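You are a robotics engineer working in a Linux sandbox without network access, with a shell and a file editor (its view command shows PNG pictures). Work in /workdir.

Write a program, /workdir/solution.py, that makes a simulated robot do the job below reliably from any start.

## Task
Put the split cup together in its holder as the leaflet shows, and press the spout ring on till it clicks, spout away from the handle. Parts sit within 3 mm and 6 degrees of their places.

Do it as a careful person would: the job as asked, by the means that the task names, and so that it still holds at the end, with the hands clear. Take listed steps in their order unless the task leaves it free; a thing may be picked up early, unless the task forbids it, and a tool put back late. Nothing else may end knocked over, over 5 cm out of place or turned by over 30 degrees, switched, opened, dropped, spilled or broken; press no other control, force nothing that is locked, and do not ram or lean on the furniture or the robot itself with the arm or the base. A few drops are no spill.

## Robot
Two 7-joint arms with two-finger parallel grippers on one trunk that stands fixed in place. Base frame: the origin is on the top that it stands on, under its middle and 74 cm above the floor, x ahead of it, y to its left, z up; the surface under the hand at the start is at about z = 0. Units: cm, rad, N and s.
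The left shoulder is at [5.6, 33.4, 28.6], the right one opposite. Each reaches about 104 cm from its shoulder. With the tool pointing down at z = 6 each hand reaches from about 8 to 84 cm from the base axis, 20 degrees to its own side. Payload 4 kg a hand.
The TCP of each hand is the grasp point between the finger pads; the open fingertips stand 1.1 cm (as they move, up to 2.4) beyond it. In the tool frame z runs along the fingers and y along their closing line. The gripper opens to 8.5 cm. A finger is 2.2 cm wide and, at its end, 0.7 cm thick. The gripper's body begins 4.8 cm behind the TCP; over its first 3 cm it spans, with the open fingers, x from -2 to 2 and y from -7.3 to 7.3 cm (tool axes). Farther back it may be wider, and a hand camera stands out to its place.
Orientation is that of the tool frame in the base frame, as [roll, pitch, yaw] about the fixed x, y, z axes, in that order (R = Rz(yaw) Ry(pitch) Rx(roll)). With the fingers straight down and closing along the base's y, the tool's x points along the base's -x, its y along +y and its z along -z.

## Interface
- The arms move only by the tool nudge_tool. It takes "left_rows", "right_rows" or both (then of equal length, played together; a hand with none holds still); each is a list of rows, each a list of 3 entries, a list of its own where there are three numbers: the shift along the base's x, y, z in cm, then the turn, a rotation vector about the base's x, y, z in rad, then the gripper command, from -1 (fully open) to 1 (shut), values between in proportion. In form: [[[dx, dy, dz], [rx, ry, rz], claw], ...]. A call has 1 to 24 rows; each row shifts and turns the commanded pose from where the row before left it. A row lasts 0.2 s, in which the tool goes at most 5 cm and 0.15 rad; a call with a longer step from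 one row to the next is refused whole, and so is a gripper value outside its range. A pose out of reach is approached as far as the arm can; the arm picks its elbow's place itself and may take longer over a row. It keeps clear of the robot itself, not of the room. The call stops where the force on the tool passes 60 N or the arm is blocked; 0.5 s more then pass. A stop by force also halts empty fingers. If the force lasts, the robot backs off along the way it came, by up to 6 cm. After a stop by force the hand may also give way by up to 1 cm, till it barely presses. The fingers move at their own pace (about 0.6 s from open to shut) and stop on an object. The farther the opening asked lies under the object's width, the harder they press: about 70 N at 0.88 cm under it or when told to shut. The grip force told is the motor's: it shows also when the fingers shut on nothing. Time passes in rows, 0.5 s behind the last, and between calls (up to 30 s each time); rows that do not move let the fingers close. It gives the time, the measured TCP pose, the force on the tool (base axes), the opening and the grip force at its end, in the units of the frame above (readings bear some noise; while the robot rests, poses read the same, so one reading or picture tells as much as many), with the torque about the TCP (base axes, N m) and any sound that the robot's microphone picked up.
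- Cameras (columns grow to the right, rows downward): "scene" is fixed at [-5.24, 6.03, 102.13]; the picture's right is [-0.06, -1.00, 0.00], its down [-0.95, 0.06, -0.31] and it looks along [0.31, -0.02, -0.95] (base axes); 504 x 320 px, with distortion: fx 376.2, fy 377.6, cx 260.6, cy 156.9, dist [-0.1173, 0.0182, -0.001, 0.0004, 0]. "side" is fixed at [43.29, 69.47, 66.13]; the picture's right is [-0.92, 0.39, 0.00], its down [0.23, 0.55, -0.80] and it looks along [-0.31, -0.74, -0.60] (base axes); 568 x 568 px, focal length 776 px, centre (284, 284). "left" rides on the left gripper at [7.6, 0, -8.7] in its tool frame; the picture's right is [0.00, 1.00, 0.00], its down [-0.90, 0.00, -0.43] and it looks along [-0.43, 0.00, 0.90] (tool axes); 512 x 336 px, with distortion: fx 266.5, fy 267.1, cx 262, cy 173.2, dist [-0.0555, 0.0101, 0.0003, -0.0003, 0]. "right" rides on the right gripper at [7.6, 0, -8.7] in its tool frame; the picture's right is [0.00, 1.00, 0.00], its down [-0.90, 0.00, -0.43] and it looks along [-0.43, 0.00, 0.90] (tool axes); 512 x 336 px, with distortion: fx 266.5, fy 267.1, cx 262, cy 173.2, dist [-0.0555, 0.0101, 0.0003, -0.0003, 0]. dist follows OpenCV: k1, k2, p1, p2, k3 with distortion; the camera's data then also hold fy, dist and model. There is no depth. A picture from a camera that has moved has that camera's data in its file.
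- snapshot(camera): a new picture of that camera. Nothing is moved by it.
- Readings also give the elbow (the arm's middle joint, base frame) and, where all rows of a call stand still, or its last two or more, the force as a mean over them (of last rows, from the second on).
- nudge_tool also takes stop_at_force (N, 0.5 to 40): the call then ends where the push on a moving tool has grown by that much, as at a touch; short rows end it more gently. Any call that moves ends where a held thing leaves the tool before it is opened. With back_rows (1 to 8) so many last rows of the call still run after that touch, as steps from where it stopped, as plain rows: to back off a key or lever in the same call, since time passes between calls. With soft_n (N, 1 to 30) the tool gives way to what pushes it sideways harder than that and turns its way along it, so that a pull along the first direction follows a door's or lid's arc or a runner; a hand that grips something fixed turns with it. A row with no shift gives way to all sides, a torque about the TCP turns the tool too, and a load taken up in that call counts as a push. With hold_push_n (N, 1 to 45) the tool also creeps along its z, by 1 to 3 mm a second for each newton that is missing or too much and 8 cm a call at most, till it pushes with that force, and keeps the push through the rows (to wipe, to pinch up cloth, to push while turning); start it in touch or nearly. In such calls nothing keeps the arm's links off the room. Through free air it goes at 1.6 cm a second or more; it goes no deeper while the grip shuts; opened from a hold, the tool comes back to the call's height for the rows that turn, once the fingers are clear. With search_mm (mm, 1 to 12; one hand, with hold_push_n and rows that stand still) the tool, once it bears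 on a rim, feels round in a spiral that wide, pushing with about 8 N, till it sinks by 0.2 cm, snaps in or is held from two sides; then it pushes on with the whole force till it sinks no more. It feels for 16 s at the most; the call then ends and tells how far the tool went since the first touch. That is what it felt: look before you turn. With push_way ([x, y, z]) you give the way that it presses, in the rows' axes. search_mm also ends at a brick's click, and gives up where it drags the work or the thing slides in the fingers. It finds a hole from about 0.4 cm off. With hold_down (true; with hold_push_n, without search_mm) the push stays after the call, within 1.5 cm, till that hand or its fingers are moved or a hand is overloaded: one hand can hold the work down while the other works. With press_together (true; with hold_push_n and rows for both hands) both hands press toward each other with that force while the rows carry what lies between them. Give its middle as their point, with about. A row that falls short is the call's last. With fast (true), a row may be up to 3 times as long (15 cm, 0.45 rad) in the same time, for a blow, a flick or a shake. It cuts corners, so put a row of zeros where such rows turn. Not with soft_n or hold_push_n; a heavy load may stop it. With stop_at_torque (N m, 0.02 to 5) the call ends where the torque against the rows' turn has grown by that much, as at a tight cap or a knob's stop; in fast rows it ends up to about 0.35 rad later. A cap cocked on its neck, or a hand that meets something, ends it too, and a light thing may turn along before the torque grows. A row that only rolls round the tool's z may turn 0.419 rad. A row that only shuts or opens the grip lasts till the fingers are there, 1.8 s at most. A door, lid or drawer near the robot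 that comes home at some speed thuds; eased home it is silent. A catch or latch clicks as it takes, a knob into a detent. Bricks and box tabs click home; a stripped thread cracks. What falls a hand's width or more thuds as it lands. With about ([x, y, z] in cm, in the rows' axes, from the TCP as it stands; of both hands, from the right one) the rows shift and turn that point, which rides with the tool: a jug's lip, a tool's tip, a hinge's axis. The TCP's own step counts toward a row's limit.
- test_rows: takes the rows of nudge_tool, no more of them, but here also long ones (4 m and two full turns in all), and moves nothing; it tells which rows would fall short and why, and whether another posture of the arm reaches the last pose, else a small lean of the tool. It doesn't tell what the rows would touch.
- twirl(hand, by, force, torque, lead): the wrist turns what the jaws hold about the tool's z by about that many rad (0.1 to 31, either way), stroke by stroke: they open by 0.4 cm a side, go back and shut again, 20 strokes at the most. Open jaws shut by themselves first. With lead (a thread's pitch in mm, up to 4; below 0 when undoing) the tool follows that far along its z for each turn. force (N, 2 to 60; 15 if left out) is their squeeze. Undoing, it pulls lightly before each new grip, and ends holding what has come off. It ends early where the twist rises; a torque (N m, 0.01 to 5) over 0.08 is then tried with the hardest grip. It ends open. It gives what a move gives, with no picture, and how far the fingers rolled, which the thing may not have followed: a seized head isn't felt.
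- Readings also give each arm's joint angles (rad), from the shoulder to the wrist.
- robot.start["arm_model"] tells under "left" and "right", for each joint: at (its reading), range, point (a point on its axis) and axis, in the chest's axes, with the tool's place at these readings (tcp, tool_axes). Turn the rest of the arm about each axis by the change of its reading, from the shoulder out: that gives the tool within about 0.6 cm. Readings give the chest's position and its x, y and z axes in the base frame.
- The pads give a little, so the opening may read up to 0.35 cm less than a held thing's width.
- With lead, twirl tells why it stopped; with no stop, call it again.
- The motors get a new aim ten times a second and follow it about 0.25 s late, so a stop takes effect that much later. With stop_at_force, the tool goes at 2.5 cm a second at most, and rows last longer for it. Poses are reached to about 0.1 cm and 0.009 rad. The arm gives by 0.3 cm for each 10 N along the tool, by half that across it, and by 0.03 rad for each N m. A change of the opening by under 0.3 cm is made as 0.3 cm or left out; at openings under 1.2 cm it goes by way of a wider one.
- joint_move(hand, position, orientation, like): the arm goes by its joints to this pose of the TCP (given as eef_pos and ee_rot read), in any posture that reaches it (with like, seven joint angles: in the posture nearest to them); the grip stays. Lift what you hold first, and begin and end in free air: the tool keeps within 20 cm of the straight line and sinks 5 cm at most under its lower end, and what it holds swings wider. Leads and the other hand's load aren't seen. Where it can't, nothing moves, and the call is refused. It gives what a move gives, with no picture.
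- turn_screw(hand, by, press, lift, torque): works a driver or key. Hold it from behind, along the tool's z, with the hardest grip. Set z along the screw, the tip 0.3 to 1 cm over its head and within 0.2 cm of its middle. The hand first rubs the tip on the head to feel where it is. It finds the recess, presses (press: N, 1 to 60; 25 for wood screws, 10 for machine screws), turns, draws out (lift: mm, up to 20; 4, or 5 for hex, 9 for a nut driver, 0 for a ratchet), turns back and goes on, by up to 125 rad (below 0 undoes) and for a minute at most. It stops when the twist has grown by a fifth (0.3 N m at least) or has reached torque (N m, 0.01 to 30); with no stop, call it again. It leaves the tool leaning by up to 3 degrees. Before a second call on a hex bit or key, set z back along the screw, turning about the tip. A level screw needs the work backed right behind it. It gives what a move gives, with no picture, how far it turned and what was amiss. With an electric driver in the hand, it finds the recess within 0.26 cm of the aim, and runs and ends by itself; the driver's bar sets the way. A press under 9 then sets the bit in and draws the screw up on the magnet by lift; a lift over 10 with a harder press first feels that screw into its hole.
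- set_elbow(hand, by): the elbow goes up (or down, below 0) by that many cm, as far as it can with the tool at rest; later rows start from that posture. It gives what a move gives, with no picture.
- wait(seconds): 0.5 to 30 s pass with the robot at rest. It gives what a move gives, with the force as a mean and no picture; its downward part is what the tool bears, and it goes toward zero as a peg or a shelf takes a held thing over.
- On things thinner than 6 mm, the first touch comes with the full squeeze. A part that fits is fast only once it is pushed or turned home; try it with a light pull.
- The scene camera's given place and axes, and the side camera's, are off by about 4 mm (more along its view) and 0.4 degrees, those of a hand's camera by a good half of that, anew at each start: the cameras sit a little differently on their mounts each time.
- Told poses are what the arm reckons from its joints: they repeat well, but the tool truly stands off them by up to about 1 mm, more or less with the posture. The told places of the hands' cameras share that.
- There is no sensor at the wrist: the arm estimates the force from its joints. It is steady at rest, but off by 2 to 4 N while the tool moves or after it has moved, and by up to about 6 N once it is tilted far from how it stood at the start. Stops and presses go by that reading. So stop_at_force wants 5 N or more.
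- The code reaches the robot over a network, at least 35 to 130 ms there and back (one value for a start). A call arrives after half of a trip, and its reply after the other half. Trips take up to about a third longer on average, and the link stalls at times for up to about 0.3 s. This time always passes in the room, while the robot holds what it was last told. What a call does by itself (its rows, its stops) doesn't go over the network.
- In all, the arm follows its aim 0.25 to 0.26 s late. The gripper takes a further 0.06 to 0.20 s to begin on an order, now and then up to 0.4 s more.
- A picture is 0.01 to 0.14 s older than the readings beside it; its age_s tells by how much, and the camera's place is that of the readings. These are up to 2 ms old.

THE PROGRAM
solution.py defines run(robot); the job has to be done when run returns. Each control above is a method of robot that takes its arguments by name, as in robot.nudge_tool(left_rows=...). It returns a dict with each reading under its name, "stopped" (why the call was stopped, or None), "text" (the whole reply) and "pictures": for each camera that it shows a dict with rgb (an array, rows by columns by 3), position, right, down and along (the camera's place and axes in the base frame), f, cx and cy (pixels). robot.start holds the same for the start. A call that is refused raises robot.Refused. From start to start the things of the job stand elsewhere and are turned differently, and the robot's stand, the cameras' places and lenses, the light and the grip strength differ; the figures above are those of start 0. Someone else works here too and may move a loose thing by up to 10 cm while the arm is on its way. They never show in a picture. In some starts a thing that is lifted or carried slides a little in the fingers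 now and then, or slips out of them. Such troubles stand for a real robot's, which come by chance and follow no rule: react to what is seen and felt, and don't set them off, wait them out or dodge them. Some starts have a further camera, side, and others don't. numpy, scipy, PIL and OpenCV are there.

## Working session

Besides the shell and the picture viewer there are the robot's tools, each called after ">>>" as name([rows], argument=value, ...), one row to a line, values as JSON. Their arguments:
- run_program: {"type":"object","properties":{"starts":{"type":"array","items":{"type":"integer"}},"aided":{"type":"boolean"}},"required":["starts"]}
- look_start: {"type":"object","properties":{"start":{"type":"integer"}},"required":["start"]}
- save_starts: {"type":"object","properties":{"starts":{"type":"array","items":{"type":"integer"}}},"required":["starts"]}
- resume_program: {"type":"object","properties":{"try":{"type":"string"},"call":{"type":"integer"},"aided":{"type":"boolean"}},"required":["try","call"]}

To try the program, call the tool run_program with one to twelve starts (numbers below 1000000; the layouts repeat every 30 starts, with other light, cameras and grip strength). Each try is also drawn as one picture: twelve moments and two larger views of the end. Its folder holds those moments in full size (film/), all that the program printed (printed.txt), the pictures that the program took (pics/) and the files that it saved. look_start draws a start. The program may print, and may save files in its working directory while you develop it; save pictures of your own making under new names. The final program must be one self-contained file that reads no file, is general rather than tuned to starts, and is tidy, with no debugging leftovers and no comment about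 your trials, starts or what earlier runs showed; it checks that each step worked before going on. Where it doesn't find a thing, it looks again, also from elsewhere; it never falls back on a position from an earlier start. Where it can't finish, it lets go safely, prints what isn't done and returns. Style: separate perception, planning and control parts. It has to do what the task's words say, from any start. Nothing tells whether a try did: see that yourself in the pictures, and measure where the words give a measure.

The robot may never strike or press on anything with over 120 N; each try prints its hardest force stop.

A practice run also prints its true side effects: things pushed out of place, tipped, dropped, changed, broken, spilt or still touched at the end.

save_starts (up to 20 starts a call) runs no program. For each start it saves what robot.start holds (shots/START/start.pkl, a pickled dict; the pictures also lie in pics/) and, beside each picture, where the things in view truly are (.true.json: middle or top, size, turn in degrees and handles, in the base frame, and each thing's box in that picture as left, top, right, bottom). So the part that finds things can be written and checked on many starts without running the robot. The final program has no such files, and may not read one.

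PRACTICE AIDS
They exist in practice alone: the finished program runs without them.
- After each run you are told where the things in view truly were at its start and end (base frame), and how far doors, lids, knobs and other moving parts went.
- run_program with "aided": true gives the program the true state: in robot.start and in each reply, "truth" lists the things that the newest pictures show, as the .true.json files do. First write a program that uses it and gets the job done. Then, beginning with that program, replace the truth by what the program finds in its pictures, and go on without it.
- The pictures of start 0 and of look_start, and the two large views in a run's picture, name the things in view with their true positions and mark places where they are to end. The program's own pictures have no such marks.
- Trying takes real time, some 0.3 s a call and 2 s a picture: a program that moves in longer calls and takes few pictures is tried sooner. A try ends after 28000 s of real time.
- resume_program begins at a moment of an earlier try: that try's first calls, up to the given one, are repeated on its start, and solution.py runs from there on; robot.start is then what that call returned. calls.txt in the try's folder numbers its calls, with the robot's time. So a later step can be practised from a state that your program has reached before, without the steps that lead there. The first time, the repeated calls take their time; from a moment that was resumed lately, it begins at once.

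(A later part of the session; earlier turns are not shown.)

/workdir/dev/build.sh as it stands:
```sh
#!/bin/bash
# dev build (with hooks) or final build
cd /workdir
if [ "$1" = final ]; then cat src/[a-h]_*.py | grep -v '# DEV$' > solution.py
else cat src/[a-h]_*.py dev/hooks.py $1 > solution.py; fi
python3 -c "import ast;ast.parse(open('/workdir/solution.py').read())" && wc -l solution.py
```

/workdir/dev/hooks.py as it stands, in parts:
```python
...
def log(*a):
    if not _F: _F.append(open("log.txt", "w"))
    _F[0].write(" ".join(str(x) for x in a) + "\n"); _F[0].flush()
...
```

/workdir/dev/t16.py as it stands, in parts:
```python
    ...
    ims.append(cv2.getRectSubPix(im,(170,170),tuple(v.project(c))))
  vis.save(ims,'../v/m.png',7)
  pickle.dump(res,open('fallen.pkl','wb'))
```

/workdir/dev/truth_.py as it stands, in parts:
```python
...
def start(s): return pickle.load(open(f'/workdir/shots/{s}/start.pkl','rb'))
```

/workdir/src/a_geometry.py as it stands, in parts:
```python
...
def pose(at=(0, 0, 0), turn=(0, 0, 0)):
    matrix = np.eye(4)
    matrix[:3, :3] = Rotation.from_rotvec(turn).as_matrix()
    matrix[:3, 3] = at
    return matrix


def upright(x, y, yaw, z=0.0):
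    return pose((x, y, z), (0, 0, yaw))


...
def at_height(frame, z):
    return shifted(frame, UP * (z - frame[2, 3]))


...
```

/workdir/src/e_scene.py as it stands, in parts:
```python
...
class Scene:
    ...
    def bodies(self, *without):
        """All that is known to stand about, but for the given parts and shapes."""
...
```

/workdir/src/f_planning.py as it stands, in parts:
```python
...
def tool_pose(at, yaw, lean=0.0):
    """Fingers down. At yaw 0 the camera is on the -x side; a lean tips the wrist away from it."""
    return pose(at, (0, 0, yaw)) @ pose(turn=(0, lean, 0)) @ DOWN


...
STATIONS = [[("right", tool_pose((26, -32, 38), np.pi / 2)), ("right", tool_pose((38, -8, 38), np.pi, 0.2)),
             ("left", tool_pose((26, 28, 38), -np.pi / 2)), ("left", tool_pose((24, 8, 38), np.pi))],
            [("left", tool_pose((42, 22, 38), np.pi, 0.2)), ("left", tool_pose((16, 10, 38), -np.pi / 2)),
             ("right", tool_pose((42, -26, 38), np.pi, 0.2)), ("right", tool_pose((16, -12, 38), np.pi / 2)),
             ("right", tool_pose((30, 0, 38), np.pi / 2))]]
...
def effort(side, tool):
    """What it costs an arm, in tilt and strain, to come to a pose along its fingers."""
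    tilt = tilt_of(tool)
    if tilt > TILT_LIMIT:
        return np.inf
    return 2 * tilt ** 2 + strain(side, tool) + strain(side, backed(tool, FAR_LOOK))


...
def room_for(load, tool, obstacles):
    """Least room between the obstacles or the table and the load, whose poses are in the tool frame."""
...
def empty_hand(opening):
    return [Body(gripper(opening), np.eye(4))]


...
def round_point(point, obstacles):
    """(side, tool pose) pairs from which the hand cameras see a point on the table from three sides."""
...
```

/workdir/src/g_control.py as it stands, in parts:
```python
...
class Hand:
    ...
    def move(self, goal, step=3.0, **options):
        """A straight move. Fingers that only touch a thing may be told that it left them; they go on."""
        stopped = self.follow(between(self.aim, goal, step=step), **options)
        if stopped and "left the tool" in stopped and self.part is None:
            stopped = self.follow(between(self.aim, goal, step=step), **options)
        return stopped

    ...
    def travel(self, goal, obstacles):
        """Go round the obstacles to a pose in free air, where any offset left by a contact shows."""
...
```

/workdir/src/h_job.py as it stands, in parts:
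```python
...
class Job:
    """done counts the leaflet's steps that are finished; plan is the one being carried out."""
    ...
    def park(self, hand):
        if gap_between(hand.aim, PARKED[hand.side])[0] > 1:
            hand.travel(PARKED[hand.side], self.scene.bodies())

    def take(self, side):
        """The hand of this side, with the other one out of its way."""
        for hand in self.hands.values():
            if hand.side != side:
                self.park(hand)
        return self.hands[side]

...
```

```bash
cd /workdir; sed -i "s/ j7 {r\[side+'_joint angles'\]\[6\]}\"/ q{np.round(r[side+'_joint angles'],1).tolist()} e{np.round(r[side+'_elbow']).astype(int).tolist()}\"/" dev/hooks.py; grep -n "q{np" dev/hooks.py | cut -c1-80; cat > dev/e10.py <<'E'
def _scene(robot, job):
    sc = job.scene
    for t in robot.start['truth']['things'] if isinstance(robot.start['truth'], dict) else robot.start['truth']:
        c = t['centre']; a = np.radians(t['yaw']); n = t['name']
        if 'leaflet' in n: sc.leaflet = upright(c[0], c[1], a + np.pi / 2) @ pose((-9.65, 0, 0))
        elif 'split' in n: sc.cup = upright(c[0], c[1] + 0.6, 0)
def run(robot):
    job = Job(robot); _scene(robot, job); sc = job.scene
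    r = np.random.default_rng(int(robot.start['pictures']['scene']['rgb'].sum()))
    for hand in job.hands.values(): hand.move(at_height(hand.aim, 38))
    for hand in job.hands.values(): job.park(hand)
    for n in range(110):
        k = r.random()
        if k < 0.2: sts = STATIONS[r.integers(2)]
        elif k < 0.5: sts = round_point(np.array([r.uniform(10, 45), r.uniform(-35, 35), 0]), sc.bodies())
        else:
            side = ['left', 'right'][r.integers(2)]; sts = []
            while len(sts) < 2:
                t = tool_pose((r.uniform(10, 45), r.uniform(-35, 35), r.uniform(16, 24)), r.uniform(-4, 4), r.choice([0, 0, 0.4, -0.4, 0.8, -0.8]))
                if effort(side, t) < 2.5 and room_for(empty_hand(8.5), t, sc.bodies()) > 2: sts.append((side, t))
        for side, t in sts:
            try:
                job.take(side).travel(t, sc.bodies())
            except Trouble as e: log("TROUBLE", e)
E
dev/build.sh dev/e10.py
```

```text
20:        log(f"   #{_N[0]} t{r['time_s']} {side} n{len(rows)} d{np.sum([x[0] f
2024 solution.py
```

>>> run_program(starts=[59,60], aided=true)

```text
start 59: the program ran to its end; ended at 1762 s after 929 calls; force stops 0; side effects: none; picture: runs/018_start59/film.png
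truly, at the start (base frame, cm): medium divider middle [28.2, 18.3, 5.4], turned -158.0 degrees; narrow divider middle [22.3, 15.9, 5.4], turned -158.0 degrees; wide divider middle [31.2, 19.5, 5.4], turned -158.0 degrees; medium divider middle [34.1, 20.6, 5.4], turned -158.0 degrees; narrow divider middle [25.2, 17.1, 5.4], turned -158.0 degrees; cup handle middle [23.0, -31.5, 2.4], turned -90.0 degrees; spout ring middle [41.8, -20.7, 1.2], turned -178.0 degrees; split cup middle [35.0, -5.6, 4.6], turned -180.0 degrees; divider rack middle [28.2, 18.3, 1.3], turned -68.0 degrees; cup leaflet middle [65.5, -1.1, 13.3], turned -91.0 degrees
truly, at the end (base frame, cm): medium divider middle [28.2, 18.3, 5.4], turned -158.0 degrees; narrow divider middle [22.3, 15.9, 5.4], turned -158.0 degrees; wide divider middle [31.2, 19.5, 5.4], turned -158.0 degrees; medium divider middle [34.1, 20.6, 5.4], turned -158.0 degrees; narrow divider middle [25.2, 17.1, 5.4], turned -158.0 degrees; cup handle middle [23.0, -31.5, 2.4], turned -90.0 degrees; spout ring middle [41.8, -20.7, 1.2], turned -178.0 degrees; split cup middle [35.0, -5.6, 4.6], turned -180.0 degrees; divider rack middle [28.2, 18.3, 1.3], turned -68.0 degrees

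start 60: the program ran to its end; ended at 1811 s after 947 calls; force stops 0; side effects: none; picture: runs/018_start60/film.png
truly, at the start (base frame, cm): medium divider middle [27.1, 17.3, 5.4], turned 179.0 degrees; narrow divider middle [20.7, 17.4, 5.4], turned 179.0 degrees; wide divider middle [30.3, 17.2, 5.4], turned 179.0 degrees; medium divider middle [33.5, 17.2, 5.4], turned 179.0 degrees; narrow divider middle [23.9, 17.3, 5.4], turned 179.0 degrees; cup handle middle [11.8, 12.9, 2.4], turned 138.0 degrees; spout ring middle [22.5, -22.2, 1.2], turned -128.0 degrees; cup leaflet middle [48.9, 4.8, 13.3], turned -94.0 degrees; split cup middle [20.0, -0.6, 4.6], turned -180.0 degrees; divider rack middle [27.1, 17.3, 1.3], turned -91.0 degrees
truly, at the end (base frame, cm): medium divider middle [27.1, 17.3, 5.4], turned 179.0 degrees; narrow divider middle [20.7, 17.4, 5.4], turned 179.0 degrees; wide divider middle [30.3, 17.2, 5.4], turned 179.0 degrees; medium divider middle [33.5, 17.2, 5.4], turned 179.0 degrees; narrow divider middle [23.9, 17.3, 5.4], turned 179.0 degrees; cup handle middle [11.8, 12.9, 2.4], turned 138.0 degrees; spout ring middle [22.5, -22.2, 1.2], turned -128.0 degrees; cup leaflet middle [48.9, 4.8, 13.3], turned -94.0 degrees; split cup middle [20.0, -0.6, 4.6], turned -180.0 degrees; divider rack middle [27.1, 17.3, 1.3], turned -91.0 degrees
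```

```bash
cd /workdir; grep -c TROUBLE runs/018*/log.txt; grep -h TROUBLE runs/018*/log.txt | cut -c1-90 | sed 's/[-0-9.]\+/N/g' | tr -s ' ' | sort | uniq -c; cat > dev/q.py <<'E'
import re,sys,ast,numpy as np
def load(run):
    out=[]
    for l in open(f'/workdir/runs/{run}/log.txt'):
        m=re.match(r'\s+#(\d+) t\S+ (\w+) n\d+ .*-> (\[.*?\]) (\[.*?\]) F.* q(\[.*?\]) e(\[.*?\])(.*)',l)
        if m: out.append((int(m[1]),m[2],*[np.array(ast.literal_eval(m[k])) for k in (3,4,5,6)],m[7]))
    return out
E
cd dev; python3 - <<'E'
from q import *
import matplotlib; matplotlib.use('Agg'); import matplotlib.pyplot as plt
fig,ax=plt.subplots(4,1,figsize=(16,11))
for i,(run,side) in enumerate([(r,s) for r in ('018_start59','018_start60') for s in ('left','right')]):
    L=[x for x in load(run) if x[1]==side]
    n=[x[0] for x in L]; q=np.array([x[4] for x in L])
    for j in (0,1,2,4): ax[i].plot(n,q[:,j],'.-',label=f'j{j+1}')
    ax[i].set_title(run+side); ax[i].legend(loc='upper left',fontsize=7); ax[i].grid()
plt.tight_layout(); plt.savefig('../v/m.png',dpi=90)
E
```

```text
runs/018_start59/log.txt:4
runs/018_start60/log.txt:6
      2 TROUBLE the left hand did not arrive: out of reach
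      1 TROUBLE the left hand has no way to [ N N N ]
      1 TROUBLE the left hand has no way to [ N N N]
      1 TROUBLE the left hand has no way to [N N N ]
      2 TROUBLE the left hand has no way to [N N N]
      1 TROUBLE the right hand has no way to [ N N N ]
      1 TROUBLE the right hand has no way to [ N N N]
      1 TROUBLE the right hand has no way to [N N N]Traceback (most recent call last):
  File "<stdin>", line 2, in <module>
ModuleNotFoundError: No module named 'matplotlib'
```

View /workdir/v/m.png

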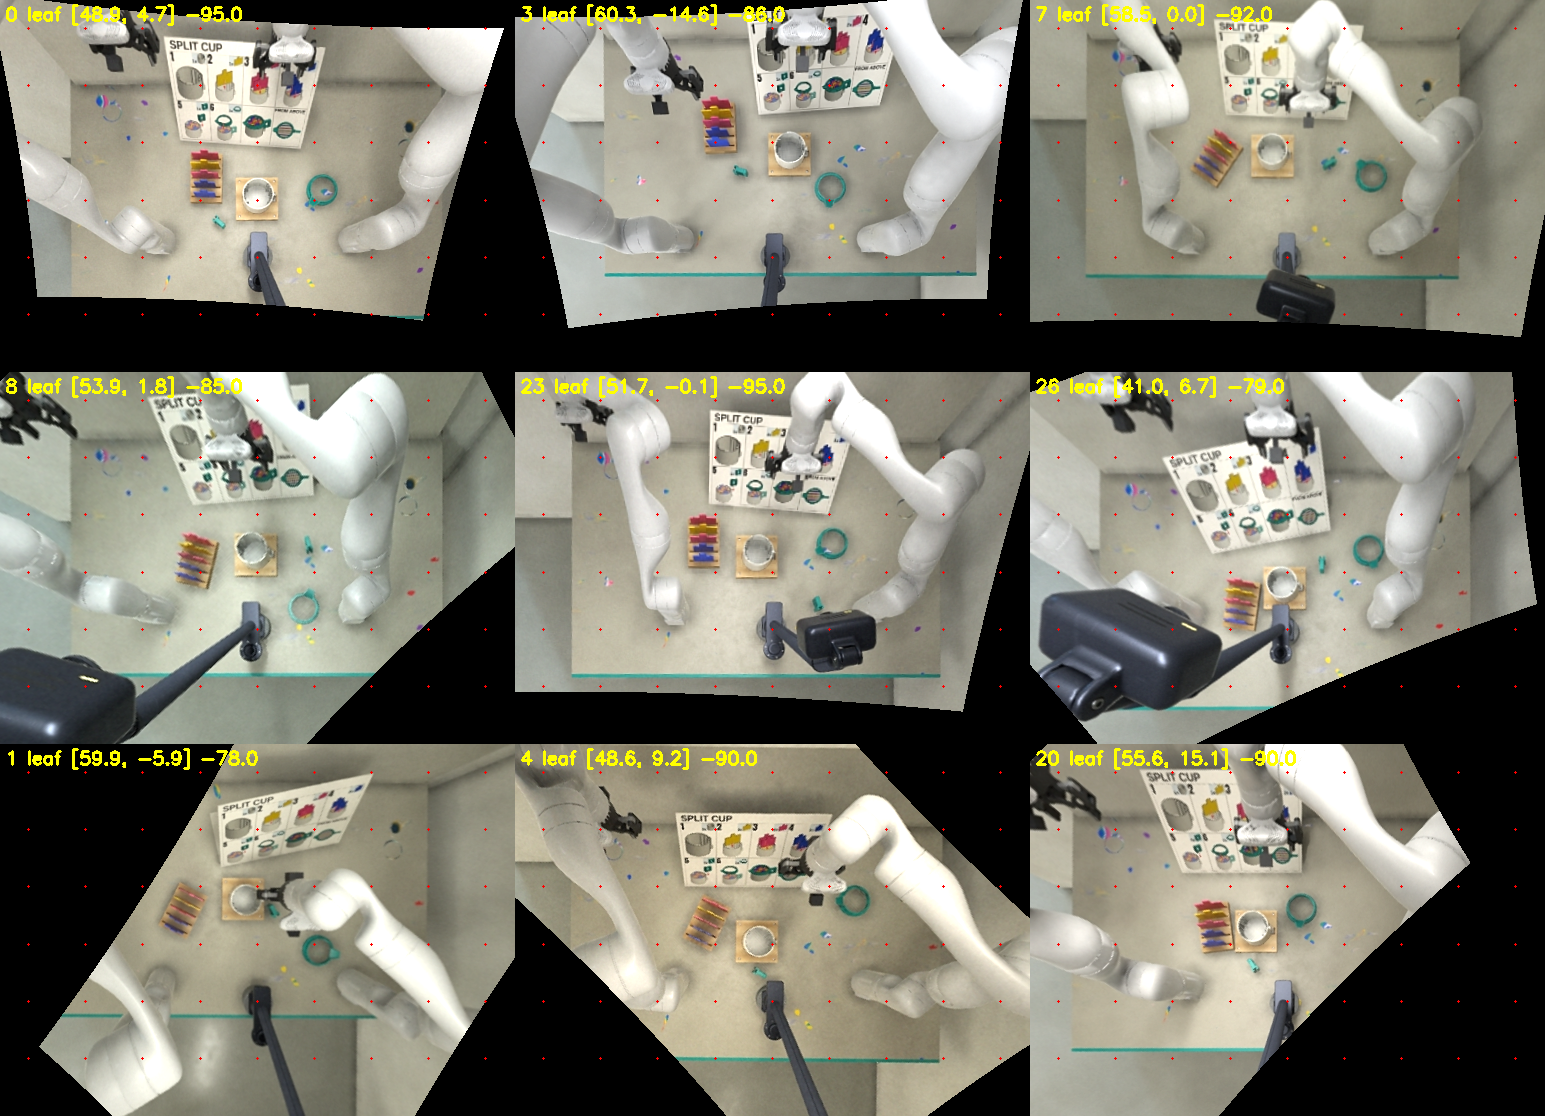

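```bash
cd /workdir/dev; cat > qplot.py <<'E'
from q import *
import cv2
runs=sys.argv[1:]
rows=[]
for run in runs:
  for side in ('left','right'):
    L=[x for x in load(run) if x[1]==side]
    q=np.array([x[4] for x in L]); im=np.full((170,1300,3),255,np.uint8)
    for v in range(-3,4): cv2.line(im,(0,85-25*v),(1300,85-25*v),(200,200,200) if v else (0,0,0),1)
    for j,c in ((0,(0,0,255)),(1,(0,150,0)),(2,(255,0,0))):
        cv2.polylines(im,[np.column_stack([np.linspace(5,1295,len(q)),85-25*q[:,j]]).astype(np.int32)],False,c,1,cv2.LINE_AA)
    cv2.putText(im,run+side+' red j1 green j2 blue j3',(5,12),0,0.45,(0,0,0),1); rows.append(im)
cv2.imwrite('../v/q.png',np.vstack(rows))
E
python3 qplot.py 018_start59 018_start60; grep -h "TROUBLE" -B3 ../runs/018*/log.txt | sed 's/ F\[.*\] w/ w/' | cut -c1-280 | head -50
```

```text
   #751 t1461.3 right n18 d[ -1.88 -49.64  19.53] g-1.00  -> [32.23, -42.1, 37.89] [3.142, -0.003, -0.005] w8.52 q[1.6, -0.7, 1.0, 1.7, 0.6, 1.8, -0.6] e[7, -59, 62] 
   #753 t1466.8 left n24 d[ -7.56 -36.53   0.  ] g-1.00  -> [24.54, 5.52, 37.96] [-3.141, 0.003, -3.037] w8.52 q[2.9, -0.5, 1.3, 1.6, 0.5, 1.7, 1.4] e[26, 37, 66] 
   #754 t1468.5 left n6 d[ -0.31  -1.52 -16.45] g-1.00  -> [24.46, 4.01, 22.76] [-3.131, 0.005, 3.122] w8.52 q[3.1, -0.6, 1.5, 2.0, 0.7, 1.2, 1.4] e[30, 34, 63] ['left hand out of reach, approached as far as the arm can: row 6 (row 6: joint 1 at its end (1 is at the shoulder); sh
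TROUBLE the left hand did not arrive: out of reach
--
   #762 test left hand would fall short: row 3, 4, 15, 16, 18, 19, 20 (row 3: joint 1, 6 at its end (1 is at the shoulder); short by 2.3 cm and 0.0 rad; another posture of the arm reaches the last pose)
   #763 test left hand would fall short: row 2, 3, 4, 5, 6, 9, 10, 11, 12 (row 2: joint 1, 6 at its end (1 is at the shoulder); short by 4.0 cm and 0.0 rad; another posture of the arm reaches the last pose)
   #764 test left hand would fall short: row 2, 3, 4, 5, 6, 7, 8, 9, 10, 11, 12, 13, 14 (row 2: joint 1, 6 at its end (1 is at the shoulder); short by 3.8 cm and 0.0 rad; another posture of the arm reaches the las
TROUBLE the left hand has no way to [13.4 -6.8 20.7]
--
   #769 test left hand would fall short: row 2, 3, 4, 5, 6, 7, 8, 9, 10, 11, 12, 13, 14 (row 2: joint 1, 6 at its end (1 is at the shoulder); short by 5.6 cm and 0.0 rad; another posture of the arm reaches the las
   #770 test left hand would fall short: row 2, 3, 4, 5, 6, 7, 8, 9, 10, 11, 12, 13, 14, 15, 16 (row 2: joint 1, 6 at its end (1 is at the shoulder); short by 4.0 cm and 0.0 rad; another posture of the arm reaches
   #771 test left hand would fall short: row 2, 3, 4, 5, 6, 7, 8, 9, 10, 11, 12, 13, 14, 15, 16, 17 (row 2: joint 1, 6 at its end (1 is at the shoulder); short by 3.8 cm and 0.0 rad; another posture of the arm rea
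TROUBLE the left hand has no way to [33.1 -7.1 17.4]
--
   #805 test right hand would fall short: row 2, 3, 4, 5, 6, 7, 8, 9, 10, 11, 12, 13, 14, 15, 16, 17 (row 2: the arm would meet the other arm; short by 4.1 cm and 0.0 rad; another posture of the arm reaches the la
   #806 test right hand would fall short: row 2, 3, 4, 5, 6, 7, 8, 9, 10, 11, 12, 13, 14, 15, 16, 17, 18, 19 (row 2: the arm would meet the other arm; short by 2.4 cm and 0.0 rad; another posture of the arm reache
   #807 test right hand would fall short: row 2, 3, 4, 5, 6, 7, 8, 9, 10, 11, 12, 13, 14, 15, 16, 17, 18, 19, 20, 21 (row 2: the arm would meet the other arm; short by 2.2 cm and 0.0 rad; another posture of the ar
TROUBLE the right hand has no way to [ 6.8 19.3 22. ]
--
   #231 t441.9 right n13 d[  2. -42.   0.] g-1.00  -> [32.01, -41.88, 38.01] [-3.138, -0.002, 0.004] w8.53 q[-0.2, -0.1, 0.1, 1.7, 0.0, 1.5, 0.3] e[2, -33, 71] 
   #233 t447.7 left n24 d[-13.26 -40.69   0.  ] g-1.00  -> [18.6, 1.21, 38.11] [3.141, 0.0, -3.014] w8.53 q[3.1, -0.3, 1.6, 1.6, 0.3, 1.6, 1.5] e[18, 33, 69] 
   #234 t448.5 left n5 d[ -0.55  -1.7  -16.  ] g-1.00  -> [18.57, 1.12, 38.09] [3.141, 0.0, -3.023] w8.53 q[3.1, -0.3, 1.6, 1.6, 0.3, 1.6, 1.5] e[16, 32, 69] ['left hand out of reach, approached as far as the arm can: row 1 (row 1: joint 1 at its end (1 is at the shoulder); short
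TROUBLE the left hand did not arrive: out of reach
--
   #238 test left hand would fall short: row 1, 2, 3, 4, 5, 6, 7, 8, 9, 10, 11, 12, 13, 14, 15, 16 (row 1: joint 1 at its end (1 is at the shoulder); short by 0.9 cm and 0.087 rad; another posture of the arm reach
   #239 test left hand would fall short: row 1, 2, 3, 4, 5, 6, 7, 8, 9, 10, 11, 12, 13, 14, 15, 16 (row 1: joint 1 at its end (1 is at the shoulder); short by 1.0 cm and 0.087 rad; another posture of the arm reach
   #240 test left hand would fall short: row 1, 2, 3, 4, 5, 6, 7, 8, 9, 10, 11, 12, 13 (row 1: joint 1 at its end (1 is at the shoulder); short by 3.0 cm and 0.0 rad; another posture of the arm reaches the last po
TROUBLE the left hand has no way to [30.2 -7.3 22. ]
--
   #248 test left hand would fall short: row 5, 6, 7, 8, 17, 18, 19, 20, 21, 22 (row 5: joint 1 at its end (1 is at the shoulder); short by 0.5 cm and 0.052 rad; another posture of the arm reaches the last pose)
   #249 test left hand would fall short: row 4, 5, 6, 12, 13, 14, 15 (row 4: joint 1 at its end (1 is at the shoulder); short by 1.6 cm and 0.244 rad; another posture of the arm reaches the last pose)
   #250 test left hand would fall short: row 4, 5, 6, 7, 12, 13, 14, 15, 16, 17 (row 4: joint 1 at its end (1 is at the shoulder); short by 1.1 cm and 0.157 rad; another posture of the arm reaches the last pose)
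TROUBLE the left hand has no way to [ 18.6 -16.4  18.8]
--
   #549 test right hand would fall short: row 2, 3, 4, 5, 6, 7, 8, 9, 10, 11, 12, 13, 14, 15, 16, 17, 18 (row 2: the arm would meet the other arm; short by 8.1 cm and 0.0 rad; another posture of the arm reaches th
   #550 test right hand would fall short: row 3, 4, 5, 6, 7, 8, 9, 10, 11, 12, 13, 14, 15, 16 (row 3: the arm would meet the other arm; short by 4.8 cm and 0.401 rad; another posture of the arm reaches the last po
   #551 test right hand would fall short: row 2, 3, 4, 5, 6, 7, 8, 9, 10, 11, 12, 13, 14, 15, 16, 17, 18 (row 2: the arm would meet the other arm; short by 12.0 cm and 0.0 rad; another posture of the arm reaches t
TROUBLE the right hand has no way to [ 26. -32.  38.]
--
   #555 test right hand would fall short: row 2, 3, 4, 5, 6, 7, 8, 9, 10, 11, 12, 13, 14, 15, 16, 17 (row 2: the arm would meet the other arm; short by 1.3 cm and 0.122 rad; another posture of the arm reaches the 
   #556 test right hand would fall short: row 1, 2, 3, 4, 5, 6, 7, 8, 9, 10, 11, 12 (row 1: the arm would meet the other arm; short by 0.6 cm and 0.052 rad; another posture of the arm reaches the last pose)
   #557 test right hand would fall short: row 2, 3, 4, 5, 6, 7, 8, 9, 10, 11, 12, 13, 14, 15, 16, 17, 18, 19, 20 (row 2: the arm would meet the other arm; short by 4.1 cm and 0.0 rad; another posture of the arm re
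TROUBLE the right hand has no way to [38. -8. 38.]
--
   #695 test left hand would fall short: row 8, 9, 10 (row 8: joint 6 at its end (1 is at the shoulder); short by 0.8 cm and 0.192 rad; another posture of the arm reaches the last pose)
   #696 test left hand would fall short: row 2, 3, 4, 5, 6, 7, 8, 9, 10, 11, 12 (row 2: joint 6 at its end (1 is at the shoulder); short by 1.8 cm and 0.0 rad; another posture of the arm reaches the last pose)
   #697 test left hand would fall short: row 3, 4, 5, 6, 7, 8, 9, 10, 11, 12, 13, 14 (row 3: joint 6 at its end (1 is at the shoulder); short by 7.7 cm and 0.0 rad; another posture of the arm reaches the last pose
TROUBLE the left hand has no way to [ 19.5 -28.6  22. ]
```

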